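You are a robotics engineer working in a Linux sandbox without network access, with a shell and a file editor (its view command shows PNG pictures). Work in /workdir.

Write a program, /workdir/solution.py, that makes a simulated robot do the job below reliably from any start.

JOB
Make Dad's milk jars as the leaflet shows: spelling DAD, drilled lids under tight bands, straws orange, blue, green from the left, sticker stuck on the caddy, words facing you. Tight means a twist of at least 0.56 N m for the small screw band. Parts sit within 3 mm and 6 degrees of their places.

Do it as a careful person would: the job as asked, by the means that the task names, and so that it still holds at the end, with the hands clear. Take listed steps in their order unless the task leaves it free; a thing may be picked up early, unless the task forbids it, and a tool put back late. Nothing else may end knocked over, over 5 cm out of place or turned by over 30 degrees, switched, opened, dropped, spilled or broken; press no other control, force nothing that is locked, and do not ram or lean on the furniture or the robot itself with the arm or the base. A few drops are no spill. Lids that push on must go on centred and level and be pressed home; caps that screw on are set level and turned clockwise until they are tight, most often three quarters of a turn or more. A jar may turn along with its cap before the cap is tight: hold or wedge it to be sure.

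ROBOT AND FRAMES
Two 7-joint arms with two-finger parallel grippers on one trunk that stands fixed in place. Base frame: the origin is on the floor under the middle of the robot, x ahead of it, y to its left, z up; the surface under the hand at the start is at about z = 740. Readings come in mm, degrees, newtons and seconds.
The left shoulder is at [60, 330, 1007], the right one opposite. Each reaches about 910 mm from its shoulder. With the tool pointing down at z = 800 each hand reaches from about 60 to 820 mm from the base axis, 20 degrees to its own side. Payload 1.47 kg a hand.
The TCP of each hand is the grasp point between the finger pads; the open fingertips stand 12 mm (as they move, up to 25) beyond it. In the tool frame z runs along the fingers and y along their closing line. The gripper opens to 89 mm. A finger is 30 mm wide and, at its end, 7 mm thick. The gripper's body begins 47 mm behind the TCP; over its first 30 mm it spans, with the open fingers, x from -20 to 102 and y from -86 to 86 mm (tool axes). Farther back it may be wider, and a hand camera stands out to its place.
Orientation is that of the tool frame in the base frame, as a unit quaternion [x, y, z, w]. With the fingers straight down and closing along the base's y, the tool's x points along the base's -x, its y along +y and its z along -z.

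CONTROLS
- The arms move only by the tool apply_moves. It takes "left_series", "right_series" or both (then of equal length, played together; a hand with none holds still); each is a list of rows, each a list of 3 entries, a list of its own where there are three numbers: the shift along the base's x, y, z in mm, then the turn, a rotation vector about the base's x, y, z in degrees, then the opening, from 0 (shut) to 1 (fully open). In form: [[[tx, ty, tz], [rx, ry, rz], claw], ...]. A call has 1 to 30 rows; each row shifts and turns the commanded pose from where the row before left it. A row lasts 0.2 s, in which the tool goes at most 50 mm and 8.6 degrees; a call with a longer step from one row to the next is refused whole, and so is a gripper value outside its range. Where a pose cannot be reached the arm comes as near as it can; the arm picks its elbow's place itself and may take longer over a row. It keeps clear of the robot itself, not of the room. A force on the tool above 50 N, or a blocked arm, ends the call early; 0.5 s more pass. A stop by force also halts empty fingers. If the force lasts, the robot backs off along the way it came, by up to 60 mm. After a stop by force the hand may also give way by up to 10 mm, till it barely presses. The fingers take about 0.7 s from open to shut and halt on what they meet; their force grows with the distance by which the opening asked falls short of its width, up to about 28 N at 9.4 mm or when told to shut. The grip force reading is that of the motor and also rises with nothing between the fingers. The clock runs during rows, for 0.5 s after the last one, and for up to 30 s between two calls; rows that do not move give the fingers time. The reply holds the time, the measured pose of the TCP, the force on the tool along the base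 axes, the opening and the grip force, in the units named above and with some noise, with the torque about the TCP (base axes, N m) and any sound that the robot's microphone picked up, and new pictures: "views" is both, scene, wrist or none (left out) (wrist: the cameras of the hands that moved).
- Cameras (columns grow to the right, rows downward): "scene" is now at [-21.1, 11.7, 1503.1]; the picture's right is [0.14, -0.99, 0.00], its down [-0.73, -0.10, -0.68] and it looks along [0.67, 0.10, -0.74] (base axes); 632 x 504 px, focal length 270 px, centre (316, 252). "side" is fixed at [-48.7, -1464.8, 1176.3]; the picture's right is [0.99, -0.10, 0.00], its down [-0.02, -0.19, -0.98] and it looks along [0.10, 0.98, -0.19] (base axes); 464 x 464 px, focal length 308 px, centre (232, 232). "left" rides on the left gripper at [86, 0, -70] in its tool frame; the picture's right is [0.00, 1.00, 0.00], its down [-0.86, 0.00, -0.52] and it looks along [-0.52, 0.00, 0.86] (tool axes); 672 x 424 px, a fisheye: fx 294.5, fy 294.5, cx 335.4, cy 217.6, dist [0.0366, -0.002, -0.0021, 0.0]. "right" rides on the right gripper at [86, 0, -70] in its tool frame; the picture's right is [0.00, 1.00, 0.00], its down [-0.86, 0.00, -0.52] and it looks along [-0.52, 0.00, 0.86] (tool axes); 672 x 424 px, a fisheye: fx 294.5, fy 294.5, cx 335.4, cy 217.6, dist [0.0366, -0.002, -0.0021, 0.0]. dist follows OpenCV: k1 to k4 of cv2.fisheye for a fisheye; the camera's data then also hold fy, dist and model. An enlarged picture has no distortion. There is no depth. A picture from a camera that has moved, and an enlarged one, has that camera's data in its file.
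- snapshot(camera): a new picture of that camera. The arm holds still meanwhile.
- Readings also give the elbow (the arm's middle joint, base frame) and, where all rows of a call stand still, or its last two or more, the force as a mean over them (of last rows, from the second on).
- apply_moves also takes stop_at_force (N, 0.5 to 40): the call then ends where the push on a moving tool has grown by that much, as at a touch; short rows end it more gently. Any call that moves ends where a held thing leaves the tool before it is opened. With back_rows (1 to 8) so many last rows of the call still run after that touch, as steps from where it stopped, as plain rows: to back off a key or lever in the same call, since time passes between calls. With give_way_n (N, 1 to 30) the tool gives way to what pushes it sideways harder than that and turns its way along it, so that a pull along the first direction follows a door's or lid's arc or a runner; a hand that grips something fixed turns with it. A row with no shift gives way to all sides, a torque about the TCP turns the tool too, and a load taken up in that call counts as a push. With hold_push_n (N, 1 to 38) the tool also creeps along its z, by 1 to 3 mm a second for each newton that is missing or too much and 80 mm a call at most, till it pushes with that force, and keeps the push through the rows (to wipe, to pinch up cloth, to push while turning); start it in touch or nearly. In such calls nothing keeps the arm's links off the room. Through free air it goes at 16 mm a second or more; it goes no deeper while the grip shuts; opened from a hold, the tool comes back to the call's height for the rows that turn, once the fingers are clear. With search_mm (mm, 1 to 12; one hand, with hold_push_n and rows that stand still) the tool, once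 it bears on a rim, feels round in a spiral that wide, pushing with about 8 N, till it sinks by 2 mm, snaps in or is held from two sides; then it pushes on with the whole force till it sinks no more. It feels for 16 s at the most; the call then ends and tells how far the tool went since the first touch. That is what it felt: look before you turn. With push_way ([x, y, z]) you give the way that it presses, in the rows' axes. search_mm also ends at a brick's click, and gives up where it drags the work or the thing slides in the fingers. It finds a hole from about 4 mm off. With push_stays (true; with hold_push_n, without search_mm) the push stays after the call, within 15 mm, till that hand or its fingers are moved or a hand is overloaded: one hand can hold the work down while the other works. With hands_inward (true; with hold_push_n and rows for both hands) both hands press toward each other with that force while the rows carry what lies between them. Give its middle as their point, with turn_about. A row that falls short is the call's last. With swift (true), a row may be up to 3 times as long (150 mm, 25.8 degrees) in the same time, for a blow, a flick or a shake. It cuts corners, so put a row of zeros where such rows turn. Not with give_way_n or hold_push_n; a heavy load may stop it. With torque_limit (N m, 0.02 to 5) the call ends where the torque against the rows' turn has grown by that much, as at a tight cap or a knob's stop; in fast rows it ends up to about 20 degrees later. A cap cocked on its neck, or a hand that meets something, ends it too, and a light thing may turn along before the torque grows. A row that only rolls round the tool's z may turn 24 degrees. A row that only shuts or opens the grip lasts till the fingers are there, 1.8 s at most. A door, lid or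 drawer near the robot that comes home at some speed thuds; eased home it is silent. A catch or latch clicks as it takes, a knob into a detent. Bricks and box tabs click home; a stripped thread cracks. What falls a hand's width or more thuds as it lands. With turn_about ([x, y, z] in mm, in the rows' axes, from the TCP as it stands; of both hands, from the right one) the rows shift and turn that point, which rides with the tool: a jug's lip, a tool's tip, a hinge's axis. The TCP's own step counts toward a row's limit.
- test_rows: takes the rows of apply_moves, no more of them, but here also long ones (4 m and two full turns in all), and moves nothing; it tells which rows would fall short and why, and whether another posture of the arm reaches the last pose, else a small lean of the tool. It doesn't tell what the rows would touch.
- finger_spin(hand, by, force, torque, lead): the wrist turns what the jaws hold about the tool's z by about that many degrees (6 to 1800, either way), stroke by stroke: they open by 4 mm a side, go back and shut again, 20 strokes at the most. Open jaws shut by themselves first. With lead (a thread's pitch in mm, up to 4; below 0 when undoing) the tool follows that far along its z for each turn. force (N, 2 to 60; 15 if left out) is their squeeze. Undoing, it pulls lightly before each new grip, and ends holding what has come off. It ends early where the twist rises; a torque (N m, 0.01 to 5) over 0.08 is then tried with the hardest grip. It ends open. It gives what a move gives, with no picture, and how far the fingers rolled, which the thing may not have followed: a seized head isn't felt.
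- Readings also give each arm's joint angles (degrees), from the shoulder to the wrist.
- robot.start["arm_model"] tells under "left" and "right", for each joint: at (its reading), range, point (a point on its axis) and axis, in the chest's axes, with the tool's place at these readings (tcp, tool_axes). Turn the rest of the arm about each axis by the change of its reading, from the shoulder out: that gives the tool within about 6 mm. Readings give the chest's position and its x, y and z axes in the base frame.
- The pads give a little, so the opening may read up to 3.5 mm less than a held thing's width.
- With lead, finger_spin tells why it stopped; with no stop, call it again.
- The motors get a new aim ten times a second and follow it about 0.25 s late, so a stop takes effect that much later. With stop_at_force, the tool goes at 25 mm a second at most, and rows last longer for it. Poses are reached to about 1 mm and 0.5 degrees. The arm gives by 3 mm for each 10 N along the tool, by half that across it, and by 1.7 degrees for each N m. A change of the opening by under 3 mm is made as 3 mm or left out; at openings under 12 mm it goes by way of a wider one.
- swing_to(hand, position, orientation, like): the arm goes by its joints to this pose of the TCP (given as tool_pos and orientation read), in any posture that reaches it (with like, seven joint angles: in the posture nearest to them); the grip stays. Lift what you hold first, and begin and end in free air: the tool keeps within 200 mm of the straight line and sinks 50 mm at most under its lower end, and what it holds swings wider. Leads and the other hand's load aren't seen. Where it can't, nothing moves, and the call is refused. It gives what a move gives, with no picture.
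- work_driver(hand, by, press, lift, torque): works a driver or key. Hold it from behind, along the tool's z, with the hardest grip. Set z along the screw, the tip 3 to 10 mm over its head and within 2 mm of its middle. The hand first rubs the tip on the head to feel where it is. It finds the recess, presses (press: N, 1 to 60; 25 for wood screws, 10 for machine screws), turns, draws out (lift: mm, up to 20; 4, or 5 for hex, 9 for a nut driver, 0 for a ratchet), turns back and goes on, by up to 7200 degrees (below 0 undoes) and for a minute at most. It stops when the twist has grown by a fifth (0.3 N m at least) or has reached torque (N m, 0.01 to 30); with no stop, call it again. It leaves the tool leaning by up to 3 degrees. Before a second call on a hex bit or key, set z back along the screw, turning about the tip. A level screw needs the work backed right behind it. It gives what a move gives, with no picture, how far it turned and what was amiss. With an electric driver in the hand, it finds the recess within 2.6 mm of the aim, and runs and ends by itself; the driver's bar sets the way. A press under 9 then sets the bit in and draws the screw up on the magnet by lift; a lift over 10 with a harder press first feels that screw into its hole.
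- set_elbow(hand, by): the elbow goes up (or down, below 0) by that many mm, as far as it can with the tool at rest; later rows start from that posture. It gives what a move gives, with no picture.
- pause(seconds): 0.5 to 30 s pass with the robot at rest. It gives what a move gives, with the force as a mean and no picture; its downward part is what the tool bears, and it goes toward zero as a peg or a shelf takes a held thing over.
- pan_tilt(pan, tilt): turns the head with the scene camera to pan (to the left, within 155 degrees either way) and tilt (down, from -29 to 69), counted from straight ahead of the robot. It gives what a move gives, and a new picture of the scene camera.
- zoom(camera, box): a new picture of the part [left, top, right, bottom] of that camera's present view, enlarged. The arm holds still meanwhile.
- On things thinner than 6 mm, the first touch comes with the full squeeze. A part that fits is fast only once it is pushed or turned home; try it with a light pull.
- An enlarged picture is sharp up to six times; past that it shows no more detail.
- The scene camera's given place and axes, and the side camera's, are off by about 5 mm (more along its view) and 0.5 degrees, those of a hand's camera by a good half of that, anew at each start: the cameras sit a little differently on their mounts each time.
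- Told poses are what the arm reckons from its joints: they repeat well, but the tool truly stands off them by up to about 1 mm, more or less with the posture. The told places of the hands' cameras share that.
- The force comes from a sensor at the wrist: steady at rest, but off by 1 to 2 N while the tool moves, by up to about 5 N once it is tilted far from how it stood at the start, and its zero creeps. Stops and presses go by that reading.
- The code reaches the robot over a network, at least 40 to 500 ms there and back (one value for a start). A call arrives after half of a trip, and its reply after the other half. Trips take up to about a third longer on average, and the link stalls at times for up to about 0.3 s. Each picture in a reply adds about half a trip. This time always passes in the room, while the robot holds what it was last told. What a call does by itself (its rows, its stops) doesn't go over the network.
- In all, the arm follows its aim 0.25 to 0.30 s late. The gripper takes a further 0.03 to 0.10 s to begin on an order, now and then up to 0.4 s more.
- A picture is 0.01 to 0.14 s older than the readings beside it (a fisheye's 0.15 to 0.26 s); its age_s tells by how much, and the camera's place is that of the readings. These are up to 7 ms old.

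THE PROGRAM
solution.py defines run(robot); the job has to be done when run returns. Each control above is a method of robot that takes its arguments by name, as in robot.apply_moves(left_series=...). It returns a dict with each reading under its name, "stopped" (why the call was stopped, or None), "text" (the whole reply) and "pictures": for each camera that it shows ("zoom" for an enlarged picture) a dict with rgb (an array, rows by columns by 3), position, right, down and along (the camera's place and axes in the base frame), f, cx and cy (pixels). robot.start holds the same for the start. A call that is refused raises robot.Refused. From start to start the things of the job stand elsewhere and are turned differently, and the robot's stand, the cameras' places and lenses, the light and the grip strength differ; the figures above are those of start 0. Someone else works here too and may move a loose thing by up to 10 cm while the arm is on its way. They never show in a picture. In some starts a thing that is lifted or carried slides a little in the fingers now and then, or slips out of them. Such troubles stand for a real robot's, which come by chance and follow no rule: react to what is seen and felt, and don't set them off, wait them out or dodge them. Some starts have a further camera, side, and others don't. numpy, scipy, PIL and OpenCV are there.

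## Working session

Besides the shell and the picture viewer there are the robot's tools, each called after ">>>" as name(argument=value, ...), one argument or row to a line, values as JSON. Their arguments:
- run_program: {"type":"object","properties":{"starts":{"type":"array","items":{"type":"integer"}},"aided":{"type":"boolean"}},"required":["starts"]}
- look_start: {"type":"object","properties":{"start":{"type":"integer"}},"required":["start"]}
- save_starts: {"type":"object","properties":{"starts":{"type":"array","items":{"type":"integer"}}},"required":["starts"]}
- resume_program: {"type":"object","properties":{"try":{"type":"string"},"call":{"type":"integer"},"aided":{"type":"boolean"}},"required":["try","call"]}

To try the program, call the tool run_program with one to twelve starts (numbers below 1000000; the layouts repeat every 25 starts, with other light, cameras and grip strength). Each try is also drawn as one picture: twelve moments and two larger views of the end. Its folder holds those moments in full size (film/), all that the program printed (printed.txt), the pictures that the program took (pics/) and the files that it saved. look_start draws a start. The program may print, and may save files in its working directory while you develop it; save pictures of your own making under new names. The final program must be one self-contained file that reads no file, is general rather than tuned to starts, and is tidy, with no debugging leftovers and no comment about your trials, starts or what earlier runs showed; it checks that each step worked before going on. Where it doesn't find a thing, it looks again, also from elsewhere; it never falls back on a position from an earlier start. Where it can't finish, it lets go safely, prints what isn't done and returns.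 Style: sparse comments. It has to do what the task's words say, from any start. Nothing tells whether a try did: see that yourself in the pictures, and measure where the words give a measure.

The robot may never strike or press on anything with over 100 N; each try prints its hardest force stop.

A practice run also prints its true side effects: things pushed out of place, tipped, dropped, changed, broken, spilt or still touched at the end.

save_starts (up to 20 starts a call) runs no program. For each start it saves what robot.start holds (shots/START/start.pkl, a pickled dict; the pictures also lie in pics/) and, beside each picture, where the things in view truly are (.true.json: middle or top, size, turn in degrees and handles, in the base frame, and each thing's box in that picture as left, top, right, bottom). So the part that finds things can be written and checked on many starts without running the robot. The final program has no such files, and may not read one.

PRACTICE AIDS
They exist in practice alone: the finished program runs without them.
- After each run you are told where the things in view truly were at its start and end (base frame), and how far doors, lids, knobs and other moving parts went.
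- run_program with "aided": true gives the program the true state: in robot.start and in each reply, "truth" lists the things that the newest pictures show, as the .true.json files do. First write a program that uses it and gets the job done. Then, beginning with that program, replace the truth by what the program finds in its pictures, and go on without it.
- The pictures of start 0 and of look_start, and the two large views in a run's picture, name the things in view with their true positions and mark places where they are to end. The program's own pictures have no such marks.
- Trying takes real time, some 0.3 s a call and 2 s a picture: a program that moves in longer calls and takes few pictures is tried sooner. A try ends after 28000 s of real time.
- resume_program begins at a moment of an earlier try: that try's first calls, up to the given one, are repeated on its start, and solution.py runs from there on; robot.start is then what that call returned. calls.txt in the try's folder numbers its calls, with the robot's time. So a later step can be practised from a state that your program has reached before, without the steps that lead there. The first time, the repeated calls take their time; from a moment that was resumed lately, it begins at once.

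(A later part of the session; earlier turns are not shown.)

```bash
        arm.rise(900)

    def take_straw(self, colour):
        """Draws a straw from its holder; gives its lower end in the tool's frame and its hole."""
        arm = self.left
        slanted = leaning(-45, 15, 180)
        to_tips = tip_length(7) * slanted[:, 2]
        for eye in (None, None, arm):
            arm.park()
            score, top = best(search_straw(view, at(middle, 900), 115, colour, 240, 2.0)
                              for view, middle in self.overview(eye))
            if score > 0.18:
                break
        else:
            raise Trouble(f"no {colour} straw was found")
        arm.swing(at(top - 140 * way(0), 990), down(135))
        views = []
        for offset in (25 * way(135) + 55 * way(225), 10 * way(135)):
            arm.move(top + offset + 16 * UP - to_tips, slanted, gap=FULL_GAP)
            views.append(arm.look(top - 50 * UP, 85))
            score, top = search_straw(views[-1], top, 115, colour, 45, 1.0)
            if score < 0.18:
                raise Trouble(f"the {colour} straw is not where it was")
        score, grip, axis = straw_axis(views, top - 20 * UP, -85, 10)
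        if score < SURE or apart(grip, top) > 15:
            raise Trouble(f"the {colour} straw doesn't show clearly")
        arm.settle(grip + 32 * UP - to_tips, slanted, 1, gap=30)
        if arm.move(grip - to_tips, step=5, stop_at_force=3) or abs(arm.grip(0) - 6.8) > 2:
            arm.grip(30)
            raise Trouble(f"the fingers missed the {colour} straw")
        foot = arm.rot.T @ (grip - (STRAW_LENGTH - 20) * axis - arm.pos)
        arm.move(arm.pos + 45 * axis, step=10)
        return foot

    def place_straw(self, y):
        arm = self.left
        if self.steadied:
            self.let_go()
        if self.tries:
            self.visit_caddy(arm)
        foot = self.take_straw(STRAWS[y])
        arm.move(arm.pos + (-90, 0, 60), step=25)
        slanted = leaning(-80, 15, 180)
        hole = self.on_caddy(POCKET_ROW, y, LID_TOP)
        arm.move(self.on_caddy(POCKET_ROW, 200, LID_TOP + 25) - slanted @ foot, slanted, step=30)
        arm.settle(hole + 22 * UP - slanted @ foot, slanted, step=30)
        for _ in range(8):
            if not arm.holding:
                raise Trouble("the straw is not in the hand")
            hole, place, axis = self.sight_straw(hole)
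            if apart(hole, place) > 0.5 or angle_between(axis, UP) > 1:
                turn = turning(axis, UP)
                arm.settle(hole + turn @ (arm.pos - place), turn @ arm.rot, 0.35)
                continue
            above = arm.pos
            if not (arm.touch(above[2] - 14, 1.5) or arm.touch(above[2] - 32, 1.5, 1.5)):
                break
            arm.settle(above, arm.rot)
        else:
            raise Trouble("the straw doesn't go into the hole")
        if not arm.touch(above[2] - 104, 1.5):
            arm.touch(above[2] - 122, 1.5, 1.5)
        arm.grip(30)
        arm.rise(arm.pos[2] + 45)
        top = at(hole, POCKET_FLOOR + 5 + STRAW_LENGTH)
        if search_straw(arm.look(top - 30 * UP, 55), top, 55, STRAWS[y], 4, 0.5)[0] < 0.15:
            self.faults.append(f"the {STRAWS[y]} straw doesn't stand upright in its jar")

    def sight_straw(self, hole):
        """The hole, where the straw points at its height and the straw's direction, as the hand and the head see them."""
        views = [self.left.look(hole + 30 * UP, 60), self.head.look(hole + 45 * UP, 85)]
        for view in views:
            score, seen, _ = SHUT_TOP.spot(view, [hole + UP], np.eye(3), 25)
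            if score < 0.7 * SURE:
                raise Trouble("the lid's hole doesn't show")
            _, seen, _ = fit(HOLE, [view], seen - UP, np.eye(3), (0.5, 0.5, 0, 0, 0, 0), 0.5)
            if view is views[0]:
                hole = seen
            view.origin += hole - seen
        score, place, axis = straw_axis(views, hole, 28, 95)
        if score < SURE:
            raise Trouble("the straw doesn't show in the hand")
        return hole, place, axis

    def inspect(self):
        self.left.park()
        self.right.park()


def run(robot):
    job = Job(robot)
    steps = list(job.steps())
    while steps and job.attempt(*steps[0]):
        steps.pop(0)
    for undone in job.faults + [name for name, _ in steps]:
        print("Not done:", undone)
E
sed -i 's/^import functools/import contextlib\nimport functools/' src/10_core.py
cat > src/80_log.py <<'E'


# ================= DEV ONLY
import json, time, os, sys, pickle, base64
np.set_printoptions(precision=2, suppress=True, linewidth=200)
class Dev:
    n = 0; tag = ''; truth = []; t0 = time.time(); step = ''; job = None
def say(*a): print('#%d %ds' % (Dev.n, time.time() - Dev.t0), *a, flush=True)
def where():
    f = sys._getframe(2); out = []
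    while f:
        if f.f_code.co_qualname.startswith(('Job.', 'Held.')) and f.f_code.co_name not in ('attempt', 'find'): out.append(f.f_code.co_name)
        f = f.f_back
    return '.'.join(out[::-1])
_call = Link.call
def _logged(self, control, **k):
    Dev.n += 1
    try: r = _call(self, control, **k)
    except Trouble as t: say('REFUSED', t); Dev.n -= 1; raise
    s = self.state; h = 'left' if 'left_series' in k or k.get('hand') == 'left' else 'right'
    if r.get('stopped') or 'stop_at_force' in k or 'hold_push_n' in k or control == 'finger_spin':
        say('  ', where(), h, s[h + '_tool_pos'], 'F', s[h + '_contact_force'], 'T', s[h + '_torque'], 'gap', s[h + '_finger_gap'], (r.get('stopped') or '')[:70])
    if control == 'finger_spin' or 'search_mm' in k: say(r['text'].split('\n')[-3:])
    for l in r.get('text', '').split('\n'):
        if any(w in l for w in ('sound', 'heard', 'thud', 'click', 'crack')): say('SOUND', l)
    if r.get('pictures'):
        Dev.truth = r.get('truth', [])
        with open('log.jsonl', 'a') as f:
            f.write(json.dumps(dict(n=Dev.n, tag=where(), step=Dev.step, cam=k.get('camera', 'scene'), name=list(r['pictures'])[0], truth=Dev.truth, time=s['time'],
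                lens={a.name: a.lens_error.tolist() for a in (Dev.job.left, Dev.job.right)} if Dev.job else {},
                state={k: v for k, v in s.items() if k.startswith(('left', 'right'))})) + '\n')
    return r
Link.call = _logged
def T(name, near, r=60):
    return sorted([t for t in Dev.truth if name in t['name'] and apart(t['centre'], near) < r], key=lambda t: np.linalg.norm(np.subtract(t['centre'], near)))
def ts(t): return 'true %s yaw %d tilt %d z %s' % (t['centre'][:2], t['yaw'], t['tilt'], t['foot_top_z'])
_spot = Kind.spot
def _spot2(self, view, guesses, rot, reach, tilt=0):
    s, p, R = _spot(self, view, guesses, rot, reach, tilt)
    t = T({'jar': 'mason', 'lid': 'drilled', 'lid under its band': 'drilled'}.get(self.name, self.name), p)
    say(where(), self.name, '%.2f' % s, p, 'yaw %.1f tilt %.1f' % (yaw(R), angle_between(R[:, 2], UP)), ts(t[0]) if t else '')
    return s, p, R
Kind.spot = _spot2
def _wrap(name):
    f = globals()[name]
    def g(*a, **k):
        r = f(*a, **k); say(where(), name, *[('%.2f' % x if isinstance(x, float) else 'yaw %.1f' % yaw(x) if np.ndim(x) == 2 else x) for x in r]); return r
    globals()[name] = g
for _n in ('read_label', 'search_straw', 'straw_axis', 'find_fingers'): _wrap(_n)
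_hl = Held.look
def _hl2(self):
    a = self.offset; _hl(self); t = T({'jar': 'mason', 'lid': 'drilled'}.get(self.kind.name, self.kind.name), self.pos)
    say(where(), 'held', self.kind.name, self.offset, 'slide', self.offset - a, 'tilt %.1f' % angle_between(self.frame[:, 2], -UP), 'pos', self.pos, ts(t[0]) if t else '')
Held.look = _hl2
_sv = Job.survey
def _sv2(self, kind, arm=None):
    h = _sv(self, kind, arm); say('survey', kind.name, ' '.join('%.2f(%d,%d)' % (s, p[0], p[1]) for s, p, _ in h[:6])); return h
Job.survey = _sv2
_ti = Trouble.__init__
def _ti2(self, *a): _ti(self, *a); say('TROUBLE', where(), *a)
Trouble.__init__ = _ti2
RESUME = None
def run(robot):
    Dev.job = job = Job(robot); steps = list(job.steps()); K = {k.name: k for k in (CADDY, STICKER, JAR, LID, BAND)}
    if RESUME:
        st = json.loads(RESUME); steps = steps[[n for n, _ in steps].index(st['step']):]; Dev.n += st['n']
        for a in (job.left, job.right): a.lens_error = np.array(st[a.name][0]); a.opening = st[a.name][1]
        job.caddy_pos, job.caddy_rot = map(np.array, st['caddy']); job.filled = st['filled']; job.steadied = st['steadied']
        job.leads = {K[k]: [(s, np.array(p), np.array(r)) for s, p, r in v] for k, v in st['leads'].items()}
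    while steps and steps[0][0] != globals().get('UNTIL'):
        Dev.step = steps[0][0]; say('=====', Dev.step, 'time', job.link.state['time'])
        with open('state.jsonl', 'a') as f:
            f.write(json.dumps(dict(step=Dev.step, n=Dev.n, caddy=[job.caddy_pos.tolist(), job.caddy_rot.tolist()], filled=job.filled, steadied=job.steadied,
                leads={k.name: [(s, p.tolist(), r.tolist()) for s, p, r in v] for k, v in job.leads.items()},
                **{a.name: (a.lens_error.tolist(), a.opening) for a in (job.left, job.right)})) + '\n')
        if not job.attempt(*steps[0]): break
        steps.pop(0)
    say('END', job.faults, [n for n, _ in steps])
E
cat > mk.sh <<'E'
#!/bin/bash
# mk.sh final | dev [extra python line ...]
cd /workdir
cat src/10_core.py src/20_see.py src/25_things.py src/30_job.py > solution.py
if [ "$1" = dev ]; then shift; cat src/80_log.py >> solution.py; for l in "$@"; do echo "$l" >> solution.py; done; fi
python3 -m py_compile solution.py
E
chmod +x mk.sh; ./mk.sh dev; python3 -c "import solution"; head -c 300 src/20_see.py; tail -c 200 src/10_core.py; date; python3 -m pyflakes solution.py 2>&1 | head
```

```text
# ---------------------------------------------------------------- matching outlines

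# What an edge looks like: any step, darker inside, less yellow inside, or a bright line.
STEP, DARK, PALE, LINE = range(4)


class Outline:
    """Edge points with their outward ways, the side from which each showk_pose(pos, rot)

    def park(self):
        place = np.array([300.0, 500.0 * self.sign, 1000.0])
        if np.linalg.norm(place - self.pos) > 6:
            self.swing(place, down(90 * self.sign))
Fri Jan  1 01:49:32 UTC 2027
python3.13: No module named pyflakes
```

```bash
cd /workdir && ls && cat mk.sh && wc -l src/* && cat src/10_core.py
```

```text
__pycache__
b.sh
dev
mk.sh
mont.py
pics
runs
shots
solution.py
src
start0
truth.py
#!/bin/bash
# mk.sh final | dev [extra python line ...]
cd /workdir
cat src/10_core.py src/20_see.py src/25_things.py src/30_job.py > solution.py
if [ "$1" = dev ]; then shift; cat src/80_log.py >> solution.py; for l in "$@"; do echo "$l" >> solution.py; done; fi
python3 -m py_compile solution.py
  283 src/10_core.py
  172 src/20_see.py
  166 src/25_things.py
  604 src/30_job.py
   78 src/80_log.py
 1303 total
"""Makes Dad's milk jars: caddy, sticker, jars, lids, bands and straws, in the leaflet's order."""
import contextlib
import functools

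import cv2
import numpy as np
from scipy.spatial.transform import Rotation

UP = np.array([0.0, 0.0, 1.0])
FULL_GAP = 88.8
TABLE = 740.0
TRAY = 746.0


class Trouble(Exception):
    """A step did not go as it should."""


# ---------------------------------------------------------------- geometry

def rz(angle):
    return Rotation.from_euler("z", angle, degrees=True).as_matrix()


def ry(angle):
    return Rotation.from_euler("y", angle, degrees=True).as_matrix()


def wrap(angle):
    return (angle + 180.0) % 360.0 - 180.0


def way(angle):
    return rz(angle)[:, 0]


def azimuth(vector):
    return float(np.degrees(np.arctan2(vector[1], vector[0])))


def yaw(rot):
    return azimuth(rot[:, 0])


def unit(vector):
    return vector / np.linalg.norm(vector)


def angle_between(a, b):
    return float(np.degrees(np.arctan2(np.linalg.norm(np.cross(a, b)), a @ b)))


def turning(a, b):
    """The least turn that takes one direction into another."""
    return Rotation.align_vectors([b], [a])[0].as_matrix()


def at(point, z):
    return np.array([point[0], point[1], z], float)


def apart(a, b):
    return float(np.hypot(a[0] - b[0], a[1] - b[1]))


def down(heading):
    """Fingers straight down, the hand's camera on the side of this heading."""
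    return rz(heading) @ np.diag([1.0, -1.0, -1.0])


def leaning(toward, lean, roll):
    """Fingers leaning toward a heading; roll 0 has the camera on top, 90 on the left."""
    return rz(toward) @ ry(-lean) @ down(roll)


def tip_length(gap):
    """How far the fingertips stand beyond the TCP."""
    return np.sqrt(55.0 ** 2 - (gap / 2 - 8.935) ** 2) - 30.04


# ---------------------------------------------------------------- cameras

class View:
    """A picture with the camera that took it."""

    def __init__(self, picture):
        self.image = cv2.GaussianBlur(np.log(picture["rgb"].astype(np.float32) + 12), (0, 0), 0.8)
        self.origin = np.array(picture["position"], float)
        self.axes = np.array([picture[key] for key in ("right", "down", "along")], float).T
        self.f = picture["f"]
        self.centre = np.array([picture["cx"], picture["cy"]])
        self.dist = picture["dist"] if picture.get("model") == "fisheye" else None

    def project(self, points):
        local = (np.asarray(points, float) - self.origin) @ self.axes
        flat, depth = local[..., :2], local[..., 2:]
        if self.dist is None:
            return self.centre + self.f * flat / np.maximum(depth, 1e-3)
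        radius = np.linalg.norm(flat, axis=-1, keepdims=True) + 1e-9
        angle = np.arctan2(radius, depth)
        bent = angle * (1 + sum(k * angle ** (2 * i + 2) for i, k in enumerate(self.dist)))
        return self.centre + self.f * flat * bent / radius

    def sample(self, pixels):
        """Log colours at rows of pixels; not a number outside the picture."""
        return cv2.remap(self.image, pixels.astype(np.float32), None, cv2.INTER_LINEAR, borderValue=(np.nan,) * 3)

    def pixel_size(self, point):
        return float(np.linalg.norm(point - self.origin) / self.f)

    def box(self, middle, radius):
        """The part of the picture that shows a ball of this radius."""
        x, y = self.project(middle)
        half = radius / self.pixel_size(middle)
        height, width = self.image.shape[:2]
        x, y = np.clip(x, 10, width - 10), np.clip(y, 10, height - 10)
        return [float(v) for v in (max(0, x - half), max(0, y - half), min(width, x + half), min(height, y + half))]


# ---------------------------------------------------------------- the robot

class Link:
    """Calls the robot and keeps its newest readings."""

    def __init__(self, robot):
        self.robot = robot
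        self.state = robot.start

    def call(self, control, **arguments):
        try:
            reply = getattr(self.robot, control)(**arguments)
        except self.robot.Refused as refusal:
            raise Trouble(f"{control} was refused: {refusal}")
        if "left_tool_pos" in reply:
            self.state = reply
        return reply

    def picture(self, camera, box=None):
        if box is None:
            return View(self.call("snapshot", camera=camera)["pictures"][camera])
        return View(self.call("zoom", camera=camera, box=box)["pictures"]["zoom"])


class Head:
    def __init__(self, link):
        self.link = link
        self.whole = View(link.call("pan_tilt", pan=0, tilt=50)["pictures"]["scene"])

    def look(self, middle, radius):
        return self.link.picture("scene", self.whole.box(middle, radius))


class Arm:
    def __init__(self, link, name):
        self.link, self.name = link, name
        self.sign = 1 if name == "left" else -1
        self.shoulder = np.array([60.0, 330.0 * self.sign, 1007.0])
        self.opening = min(self.gap, FULL_GAP)
        self.lens = link.picture(name)
        self.lens.origin = self.rot.T @ (self.lens.origin - self.pos)
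        self.lens.axes = self.rot.T @ self.lens.axes
        self.lens_error = np.zeros(3)

    def read(self, key):
        return np.array(self.link.state[f"{self.name}_{key}"], float)

    @property
    def pos(self):
        return self.read("tool_pos")

    @property
    def rot(self):
        return Rotation.from_quat(self.read("orientation")).as_matrix()

    @property
    def gap(self):
        return float(self.read("finger_gap"))

    @property
    def holding(self):
        return self.opening == 0 and self.gap > 0.2

    def bearing(self, point):
        return azimuth(point - self.shoulder)

    def easier_side(self, start, start_yaw, goal, goal_yaw):
        """The heading, as counted from a thing's own, that turns the wrist least when the thing is carried."""
        def cost(side):
            first, last = wrap(start_yaw + side - self.bearing(start)), wrap(goal_yaw + side - self.bearing(goal))
            return abs(first - last) + 1000 * (max(abs(first), abs(last)) > 155)

        return min((90, -90), key=cost)

    def within_reach(self, point):
        """The point, drawn toward the shoulder as far as a hand that points down needs it."""
        out = at(point - self.shoulder, 0)
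        limit = 68.0 + np.sqrt(648.0 ** 2 - (point[2] - 760.0) ** 2)
        return point - out * max(0.0, 1 - limit / np.linalg.norm(out))

    def look(self, middle=None, radius=None):
        box = None if middle is None else self.lens.box(self.rot.T @ (middle - self.pos), radius)
        view = self.link.picture(self.name, box)
        view.origin += self.rot @ self.lens_error
        return view

    def play(self, shifts, turns, **options):
        """Runs rows; tells whether they were stopped."""
        rows = [[list(map(float, s)), list(map(float, t)), self.opening / FULL_GAP] for s, t in zip(shifts, turns)]
        for first in range(0, len(rows), 30):
            if self.link.call("apply_moves", **{f"{self.name}_series": rows[first:first + 30]}, **options)["stopped"]:
                return True
        return False

    def shift(self, by=(0, 0, 0), turn=0.0, rows=1, **options):
        return self.play([np.array(by) / rows] * rows, [UP * turn / rows] * rows, **options)

    def grip(self, gap):
        self.opening = float(np.clip(gap, 0, FULL_GAP))
        self.shift()
        return self.gap

    def move(self, pos=None, rot=None, gap=None, step=45.0, **options):
        """Goes straight to a pose, easing in and out; tells whether a stop that was asked for ended the move."""
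        pos = self.pos if pos is None else np.asarray(pos, float)
        rot = self.rot if rot is None else rot
        self.opening = self.opening if gap is None else gap
        change = rot @ self.rot.T
        spin = np.degrees(np.arctan2(change[1, 0] - change[0, 1], change[0, 0] + change[1, 1]))
        wrist = self.read("joint angles")[6] + self.sign * (spin - self.bearing(pos) + self.bearing(self.pos))
        if abs(spin) > 45 and abs(wrist) > 180:
            spin -= 360 * np.sign(spin)
        tilt = Rotation.from_matrix(rz(-spin) @ change).as_rotvec()
        rows = max(np.linalg.norm(pos - self.pos) / step, (abs(spin) + np.degrees(np.linalg.norm(tilt))) / 8)
        share = np.linspace(0, 1, max(1, int(np.ceil(rows * 1.5))) + 1)
        share = share * share * (3 - 2 * share)
        path = Rotation.from_rotvec(np.outer(share, UP * np.radians(spin))) * Rotation.from_rotvec(np.outer(share, tilt))
        turns = (path[1:] * path[:-1].inv()).as_rotvec(degrees=True)
        if self.play(np.outer(np.diff(share), pos - self.pos), turns, **options):
            if "stop_at_force" in options:
                return True
            raise Trouble(f"the {self.name} hand was stopped: {self.link.state['stopped']}")
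        if 3 < np.linalg.norm(pos - self.pos) < 25 and not options:
            self.shift(pos - self.pos)
        self.check_pose(pos, rot)
        return False

    def check_pose(self, pos, rot):
        if np.linalg.norm(pos - self.pos) > 6 or np.degrees(Rotation.from_matrix(rot @ self.rot.T).magnitude()) > 4:
            raise Trouble(f"the {self.name} hand did not reach {np.round(pos)}")

    def settle(self, pos, rot, within=0.6, **options):
        """Moves, then works off what the joints' friction has left."""
        self.move(pos, rot, **options)
        for _ in range(4):
            error, turn = pos - self.pos, Rotation.from_matrix(rot @ self.rot.T).as_rotvec(degrees=True)
            if np.linalg.norm(error) < within and np.linalg.norm(turn) < 0.35:
                break
            self.play([0.7 * error], [0.7 * turn])

    def touch(self, z, force, step=5.0):
        """Goes straight down to a height; tells whether something stopped it."""
        return self.move(at(self.pos, z), step=step, stop_at_force=force)

    def rise(self, z, step=45.0):
        self.move(at(self.pos, max(z, self.pos[2])), step=step)

    def press(self, force, slant, **options):
        """Pushes down; the slant toward the shoulder offsets the sideways give of the arm."""
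        push_way = -slant * way(self.bearing(self.pos)) - UP
        self.shift(rows=8, hold_push_n=force, push_way=push_way.tolist(), **options)

    def swing(self, pos, rot, like=None):
        """Goes by the joints to a pose, in the arm's plain posture unless another is given."""
        bearing = self.bearing(pos)
        like = like or [-self.sign * bearing, 10.0, 0.0, 110.0, 0.0, 60.0, self.sign * wrap(yaw(rot) - bearing)]
        self.link.call("swing_to", hand=self.name, position=pos.tolist(), like=like,
                       orientation=Rotation.from_matrix(rot).as_quat().tolist())
        self.check_pose(pos, rot)

    def park(self):
        place = np.array([300.0, 500.0 * self.sign, 1000.0])
        if np.linalg.norm(place - self.pos) > 6:
            self.swing(place, down(90 * self.sign))
```

```bash
cd /workdir && cat src/20_see.py src/25_things.py
```

```text
# ---------------------------------------------------------------- matching outlines

# What an edge looks like: any step, darker inside, less yellow inside, or a bright line.
STEP, DARK, PALE, LINE = range(4)


class Outline:
    """Edge points with their outward ways, the side from which each shows, and their look."""

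    def __init__(self, points, along, out, side, look):
        self.points = np.array(points, float)
        self.along, self.out, self.side = (np.broadcast_to(v, self.points.shape) for v in (along, out, side))
        self.look = np.broadcast_to(look, len(self.points))

    def parts(self):
        return self.points, self.along, self.out, self.side, self.look

    def __add__(self, other):
        return Outline(*map(np.concatenate, zip(self.parts(), other.parts())))

    def placed(self, pos, rot=np.eye(3)):
        return Outline(self.points @ rot.T + pos, self.along @ rot.T, self.out @ rot.T, self.side @ rot.T, self.look)

    def seen_from(self, origin):
        shows = np.sum(self.side * (origin - self.points), axis=1) > 0
        return Outline(*(part[shows] for part in self.parts()))


def path(corners, spacing, look, side=UP):
    """An outline along corners that run anticlockwise as seen from its side."""
    corners = np.array(corners, float)
    corners = np.pad(corners, ((0, 0), (0, 3 - corners.shape[1])))
    legs = np.diff(corners, axis=0)
    length = np.r_[0, np.cumsum(np.linalg.norm(legs, axis=1))]
    count = max(1, round(length[-1] / spacing))
    marks = (np.arange(count) + 0.5) * length[-1] / count
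    leg = np.searchsorted(length, marks) - 1
    along = legs[leg] / np.diff(length)[leg, None]
    return Outline(corners[leg] + along * (marks - length[leg])[:, None], along, np.cross(along, side), side, look)


def circle(radius, z, look, half=None):
    """A level circle; of a silhouette only the "near" or the "far" half shows."""
    angle = np.linspace(0, 2 * np.pi, int(12 + 2.5 * radius), endpoint=False)
    out = np.c_[np.cos(angle), np.sin(angle), 0 * angle]
    return Outline(radius * out + z * UP, np.cross(UP, out), out, {None: UP, "near": out, "far": -out}[half], look)


def flanks(radius, low, high, toward, look):
    """The two sides of an upright cylinder, seen from a level offset."""
    bearing = azimuth(toward)
    spread = np.degrees(np.arccos(min(1.0, radius / np.hypot(*toward[:2]))))
    heights = np.outer(np.linspace(low, high, 20), UP)
    left, right = (Outline(radius * way(a) + heights, UP, way(a), way(bearing), look)
                   for a in (bearing - spread, bearing + spread))
    return left + right


def ranked(hits):
    return sorted(hits, key=lambda hit: -hit[0])


def best(hits):
    return ranked(hits)[0]


def contrast(inside, on, outside, look):
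    step = outside - inside
    if look == STEP:
        return np.sqrt(np.mean(step ** 2, axis=-1)) + np.abs(step[..., 0] - step[..., 2])
    if look == DARK:
        return 0.5 * step.mean(axis=-1)
    if look == PALE:
        return 2 * (step[..., 0] - step[..., 2])
    return 0.5 * (on - np.maximum(inside, outside)).mean(axis=-1)


def saturated(strength):
    strength = np.maximum(np.nan_to_num(strength), 0)
    return strength / (strength + 0.06)


def across(outline, spot):
    """Where the outline's points lie under a projection, and the outward ways there."""
    points = spot(outline.points)
    normal = (spot(outline.points + 0.1 * outline.along) - points) @ [[0, 1], [-1, 0]]
    normal *= np.sign(np.sum(normal * (spot(outline.points + 0.1 * outline.out) - points), axis=1))[:, None]
    return points, normal / (np.linalg.norm(normal, axis=1, keepdims=True) + 1e-12)


def search(outline, view, pos, rot, reach, cell, turns=(0,), count=1, spacing=0):
    """Slides and turns an outline in its own plane; gives the best (score, pos, rot)."""
    cell = max(cell, view.pixel_size(pos))
    eye = rot.T @ (view.origin - pos)

    def spot(points):
        return (eye + (points - eye) * eye[2] / (eye[2] - points[:, 2:]))[:, :2] / cell

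    shapes = [outline.placed(0, rz(turn)).seen_from(eye) for turn in turns]
    spots = [across(shape, spot) for shape in shapes]
    steps = int(np.ceil(np.asarray(reach) / cell))
    half = steps + int(max(np.abs(points).max() for points, _ in spots)) + 3
    grid = np.arange(-half, half + 0.6, 0.5) * cell - cell / 4
    plane = pos + grid[None, :, None] * rot[:, 0] + grid[:, None, None] * rot[:, 1]
    flat = cv2.resize(view.sample(view.project(plane)), None, fx=0.5, fy=0.5, interpolation=cv2.INTER_AREA)

    def moved(by):
        return cv2.warpAffine(flat, np.c_[np.eye(2), -by], flat.shape[1::-1], borderValue=(np.nan,) * 3)

    @functools.lru_cache(None)
    def evidence(look, sector):
        normal, tangent = 1.5 * way(22.5 * sector)[:2], 1.5 * way(22.5 * sector + 90)[:2]
        strength = contrast(moved(-normal), flat, moved(normal), look)
        clutter = contrast(moved(-tangent), flat, moved(tangent), look)
        return saturated(strength - np.abs(clutter))

    scores = np.zeros((len(turns), 2 * steps + 1, 2 * steps + 1), np.float32)
    for score, shape, (points, normal) in zip(scores, shapes, spots):
        sectors = np.round(np.degrees(np.arctan2(normal[:, 1], normal[:, 0])) / 22.5).astype(int) % 16
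        for (x, y), look, sector in zip(np.round(points).astype(int) + half, shape.look, sectors):
            score += evidence(look, sector)[y - steps:y + steps + 1, x - steps:x + steps + 1] / len(points)
    found = []
    for _ in range(count):
        turn, y, x = np.unravel_index(scores.argmax(), scores.shape)
        found.append((float(scores.max()), pos + rot[:, :2] @ [x - steps, y - steps] * cell, rot @ rz(turns[turn])))
        near = int(spacing / cell)
        scores[:, max(0, y - near):y + near, max(0, x - near):x + near] = 0
    return found


def edges(outline, view, width):
    """For each point, how many pixels outward its edge lies, and how clear it is."""
    points, normal = across(outline, view.project)
    offsets = np.linspace(-2.5 * width, 2.5 * width, 31)
    pixels = points[:, None] + offsets[:, None] * normal[:, None]
    strength = np.zeros(pixels.shape[:2])
    for look in set(outline.look):
        these = outline.look == look
        span = max(1.5, width / 2, 0.8 / view.pixel_size(outline.points[0]) if look == LINE else 0)
        step = span * normal[these, None]
        strength[these] = contrast(*(view.sample(pixels[these] + k * step) for k in (-1, 0, 1)), look)
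    shown = np.isfinite(strength).all(axis=1)
    strength = np.maximum(np.nan_to_num(strength), 0)
    weight = strength ** 3 * np.exp(-0.5 * (offsets / width) ** 2) + 1e-12
    offset = weight @ offsets / weight.sum(axis=1)
    peak = saturated(strength[:, 11:20].max(axis=1) - 0.5 * np.median(strength, axis=1))
    return points, normal, offset, shown * peak * np.exp(-0.5 * (offset / width) ** 2)


def fit(outline, views, pos, rot, slack, blur=1.0):
    """Draws an outline onto the edges in the views; slack is its freedom in its own axes (mm, degrees)."""
    def posed(change):
        change = change * slack
        return pos + rot @ change[:3], rot @ Rotation.from_rotvec(change[3:], degrees=True).as_matrix()

    change, clear = np.zeros(6), []
    for share in np.repeat([1.0, 0.6, 0.35, 0.2], 4) if blur else [0.0]:
        normal_matrix, pull, clear = np.eye(6), -change, []
        for view in views:
            now, now_rot = posed(change)
            shape = outline.seen_from(now_rot.T @ (view.origin - now))
            width = max(1.6, share * blur / view.pixel_size(now))
            points, normal, offset, weight = edges(shape.placed(now, now_rot), view, width)
            nudged = [shape.placed(*posed(change + 1e-3 * axis)).points for axis in np.eye(6)]
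            slope = np.sum((view.project(nudged) - points) * normal, axis=2) / 1e-3
            normal_matrix += (slope * weight ** 2) @ slope.T / 4
            pull += (slope * weight ** 2) @ offset / 4
            clear.append(weight.mean())
        change += np.linalg.solve(normal_matrix, pull)
    return (float(np.mean(clear)), *posed(change))




# ---------------------------------------------------------------- the things

class Kind:
    """A sort of thing: its outline from afar, its outline for a first close search, and its parts for the fit."""

    def __init__(self, name, radius, heights, rough, flat, parts, turns=(0,), tile=480):
        self.name, self.radius, self.heights, self.turns, self.tile = name, radius, heights, turns, tile
        self.rough, self.flat, self.parts = rough, flat, parts
        self.outline = functools.reduce(Outline.__add__, parts)
        self.cell = max(0.6, radius / 45)

    def fit(self, view, pos, rot, slack, blur=1.0):
        """Like fit; the score is that of the part that shows worst."""
        _, pos, rot = fit(self.outline, [view], pos, rot, slack, blur)
        return min(fit(part, [view], pos, rot, 0, 0)[0] for part in self.parts), pos, rot

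    def spot(self, view, guesses, rot, reach, tilt=0):
        """The best (score, pos, rot) within reach of the guesses."""
        turns = (0,) if len(self.turns) == 1 else np.arange(-8, 9, 2)
        hits = [hit for guess in guesses for hit in search(self.flat, view, guess, rot, reach, self.cell, turns, 3, 8)]
        slack = (3, 3, 2, tilt, tilt, 3 * (len(turns) > 1))
        return best(self.fit(view, pos, rot, slack, 2 * self.cell) for _, pos, rot in ranked(hits)[:4])

    def scan(self, view, middle):
        """Likely places within 240 mm of a point, seen from afar."""
        hits = []
        offsets = np.arange(-240, 240, self.tile) + self.tile / 2
        for centre in (at(middle, self.heights[0]) + (x, y, 0) for x in offsets for y in offsets):
            hits += search(self.rough, view, centre, rz(azimuth(centre - view.origin)), self.tile / 2,
                           max(1.5, self.cell), self.turns, 5, 45)
        return hits


def box(x0, y0, x1, y1, spacing):
    return path([(x0, y0), (x1, y0), (x1, y1), (x0, y1), (x0, y0)], spacing, STEP)


def bubble(half_width, half_height, look):
    angle = np.linspace(0, 2 * np.pi, 121)
    ring = np.c_[np.cos(angle), np.sin(angle)]
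    return path(np.sign(ring) * np.abs(ring) ** 0.4 * (half_width, half_height), 2.5, look)


def strokes(width, *lines):
    """Both edges of white strokes on black."""
    line = functools.reduce(Outline.__add__, (path(corners, 2, DARK) for corners in lines))
    left, right = (Outline(line.points - inward * width / 2, line.along, inward, UP, DARK)
                   for inward in (line.out, -line.out))
    return left + right


def facing(angle):
    """The frame of an upright sheet whose face looks toward a heading."""
    return np.c_[way(angle + 90), UP, way(angle)]


# The caddy's origin is on its top; its x points from the deck to the pockets.
CADDY_TOP, POCKET_FLOOR, DECK, POCKET_ROW, POCKETS = 774.0, 752.0, -34.0, 26.0, (74.0, 0.0, -74.0)
CADDY_EDGES = functools.reduce(Outline.__add__, [box(-2.25, y - 28.25, 54.25, y + 28.25, 4) for y in POCKETS],
                               box(-66, -115, 66, 115, 6))
CADDY = Kind("caddy", 133, [CADDY_TOP], CADDY_EDGES, CADDY_EDGES, [CADDY_EDGES], range(0, 360, 3))

# The sticker's x runs along its words.
STICKER_EDGE = bubble(42.3, 18, DARK)
WORDS = strokes(1.6, [(-4.2, -2), (-4.2, 9)], [(1.7, -2), (1.7, 9)], [(-12.4, 5), (-16.4, -8.5)], [(13.7, -2), (13.7, 8)],
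                [(5, -2), (5, 8)], [(-31.1, -2), (-31.1, 3)], [(-26.2, -2), (-26.2, 3)], [(-20.9, -2), (-20.9, 3)])
STICKER = Kind("sticker", 46, [786.5], STICKER_EDGE, STICKER_EDGE + WORDS, [bubble(40.6, 16.75, LINE), WORDS],
               range(-132, -23, 6))

# A jar's origin is on its milk, this high over its foot; its x looks out of its label.
MILK_HEIGHT, MOUTH, LABEL_PLACE = 59.0, 36.0, np.array([26.7, 0.0, -15.0])
MILK = circle(24.4, 0, STEP) + circle(24.4, 0, PALE, "far")
GLASS = circle(22.5, MOUTH, PALE, "far")
JAR = Kind("jar", 35, [TRAY + MILK_HEIGHT, TABLE + MILK_HEIGHT],
           circle(24, 0, PALE, "far") + GLASS + flanks(24.5, -47, 1, -700 * way(0), PALE) + circle(24, -52, PALE, "near"),
           MILK, [MILK + GLASS], tile=120)
LABELS = {"A": bubble(18.2, 17.4, DARK) + strokes(2.7, [(-8.7, -10.5), (-1.2, 8)], [(8.7, -10.5), (1.2, 8)]),
          "D": bubble(16.3, 17.4, DARK) + strokes(2.7, [(-5.5, -9), (-5.5, 9)], [
              (-2, -10.3), (2.5, -8.2), (5.5, -4.5), (6.6, 0), (5.7, 4.7), (2.6, 8.8), (-2, 10.8)])}

# Lids and bands have their origin on their top.
LID_DEPTH, BAND_DEPTH = 3.0, 14.0
RIM = circle(22.7, 0, STEP, "far") + circle(22.7, -2.6, STEP, "near")
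HOLE = circle(4.9, -1.3, STEP, "near") + circle(4.9, -2.8, STEP, "far")
LID = Kind("lid", 24, [761.0, TRAY + LID_DEPTH, TABLE + LID_DEPTH, CADDY_TOP + LID_DEPTH],
           circle(22.7, -1, PALE) + RIM + HOLE + HOLE, RIM + HOLE, [RIM, HOLE])
INNER, OUTER = circle(19.45, 0, STEP), circle(24.05, 0, STEP)
BAND = Kind("band", 26, [TRAY + BAND_DEPTH, TABLE + BAND_DEPTH, CADDY_TOP + BAND_DEPTH],
            circle(24.05, 0, PALE) + INNER, INNER + OUTER, [INNER, OUTER])
SHUT_TOP = Kind("lid under its band", 26, [], None, OUTER + HOLE + HOLE, [OUTER + INNER, HOLE.placed(-UP)])

# A straw's colour is known by how red, green and blue swing along its stripes.
STRAW_LENGTH, STRIPE = 150.0, 18.75
STRAW_COLOURS = {"orange": (0.06, 0.39, 0.92), "blue": (0.84, 0.51, 0.18), "green": (0.72, 0.33, 0.61)}


def search_straw(view, top, length, colour, reach, cell):
    """The best (score, top) for an upright straw of this colour that shows over this length."""
    steps = np.arange(-reach, reach, cell)
    depths = np.arange(2, length, 2.5)
    hits = []
    for x in steps[::2]:
        tops = top + np.c_[np.full_like(steps, x), steps, 0 * steps]
        tones = view.sample(view.project(tops[:, None] - depths[:, None] * UP))
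        swing = np.exp(2j * np.pi * depths / STRIPE) @ (tones - tones.mean(axis=1, keepdims=True)) / len(depths)
        matched = np.abs(swing @ STRAW_COLOURS[colour])
        scores = np.nan_to_num(matched - 3 * np.sqrt(np.abs(np.sum(np.abs(swing) ** 2, axis=1) - matched ** 2)))
        hits.append((float(scores.max()), tops[scores.argmax()]))
    return best(hits)


def straw_axis(views, point, low, high):
    """From two views of a straw's sides between two heights over a point: a score, its place there, its direction."""
    scores, normals = [], []
    for view in views:
        frame = facing(azimuth(view.origin - point))
        middle = point + UP * (low + high) / 2
        sides = flanks(3.5, (low - high) / 2, (high - low) / 2, view.origin - point, STEP).placed(0, frame.T)
        _, pos, frame = search(sides, view, middle, frame, 12, 0.5, np.arange(-12, 12.1, 1))[0]
        score, pos, frame = fit(sides, [view], pos, frame, (2, 0, 0, 0, 0, 2))
        scores.append(score)
        normals.append(unit(np.cross(pos - view.origin, frame[:, 1])))
    axis = unit(np.cross(*normals))
    place = np.linalg.solve([*normals, UP], [*(n @ view.origin for n, view in zip(normals, views)), point[2]])
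    return min(scores), place, axis * np.sign(axis[2])


def read_label(view, milk):
    """The best (score, letter, frame of the jar) for the label of the jar that stands here."""
    hits = []
    for letter, label in LABELS.items():
        tries = [search(label, view, milk + rz(angle) @ LABEL_PLACE, facing(angle), 6, 0.6)[0]
                 for angle in azimuth(view.origin - milk) + np.arange(-57, 58, 3)]
        for _, pos, frame in ranked(tries)[:4]:
            score, _, frame = fit(label, [view], pos, frame, (2, 2, 2, 0, 3, 0))
            hits.append((score, letter, frame @ facing(0).T))
    return best(hits)


def fingers(gap):
    """The fingers' silhouette for their own camera, about the middle of the tips."""
    def edge(start, end, out):
        return Outline(np.linspace(start, end, 14), np.subtract(end, start) / 10, out, (1, 0, -1), DARK)

    halves = []
    for s in (1, -1):
        y = s * gap / 2
        halves.append(edge((14.3, y + 3 * s, -0.65), (14.3, y + 6.3 * s, -0.65), UP)
                      + edge((15, y + 7.4 * s, -3), (15, y + 7.4 * s, -12), (0, s, 0))
                      + edge((7.5, y + 14.1 * s, -19), (7.5, y + 14.1 * s, -30), (0, s, 0))
                      + edge((10, y, -1.4), (-10, y, -1.4), (0, -s, 0))
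                      + edge((-14.5, y, -5), (-14.5, y, -30), (0, -s, 0)))
    return halves[0] + halves[1]


def find_fingers(view, pos, rot, gap):
    """How far from their told place the fingers seem to be, with a score."""
    tips = pos + tip_length(gap) * rot[:, 2]
    ray = unit(tips - view.origin)
    frame = np.c_[rot[:, 1], np.cross(ray, rot[:, 1]), ray]
    shape = fingers(gap).placed(0, frame.T @ rot)
    _, found, _ = best(search(shape, view, tips + depth * ray, frame, 12, 0.4)[0] for depth in range(-9, 10, 2))
    score, found, _ = fit(shape, [view], found, frame, (5, 5, 5, 0, 0, 0))
    return score, found - tips
```

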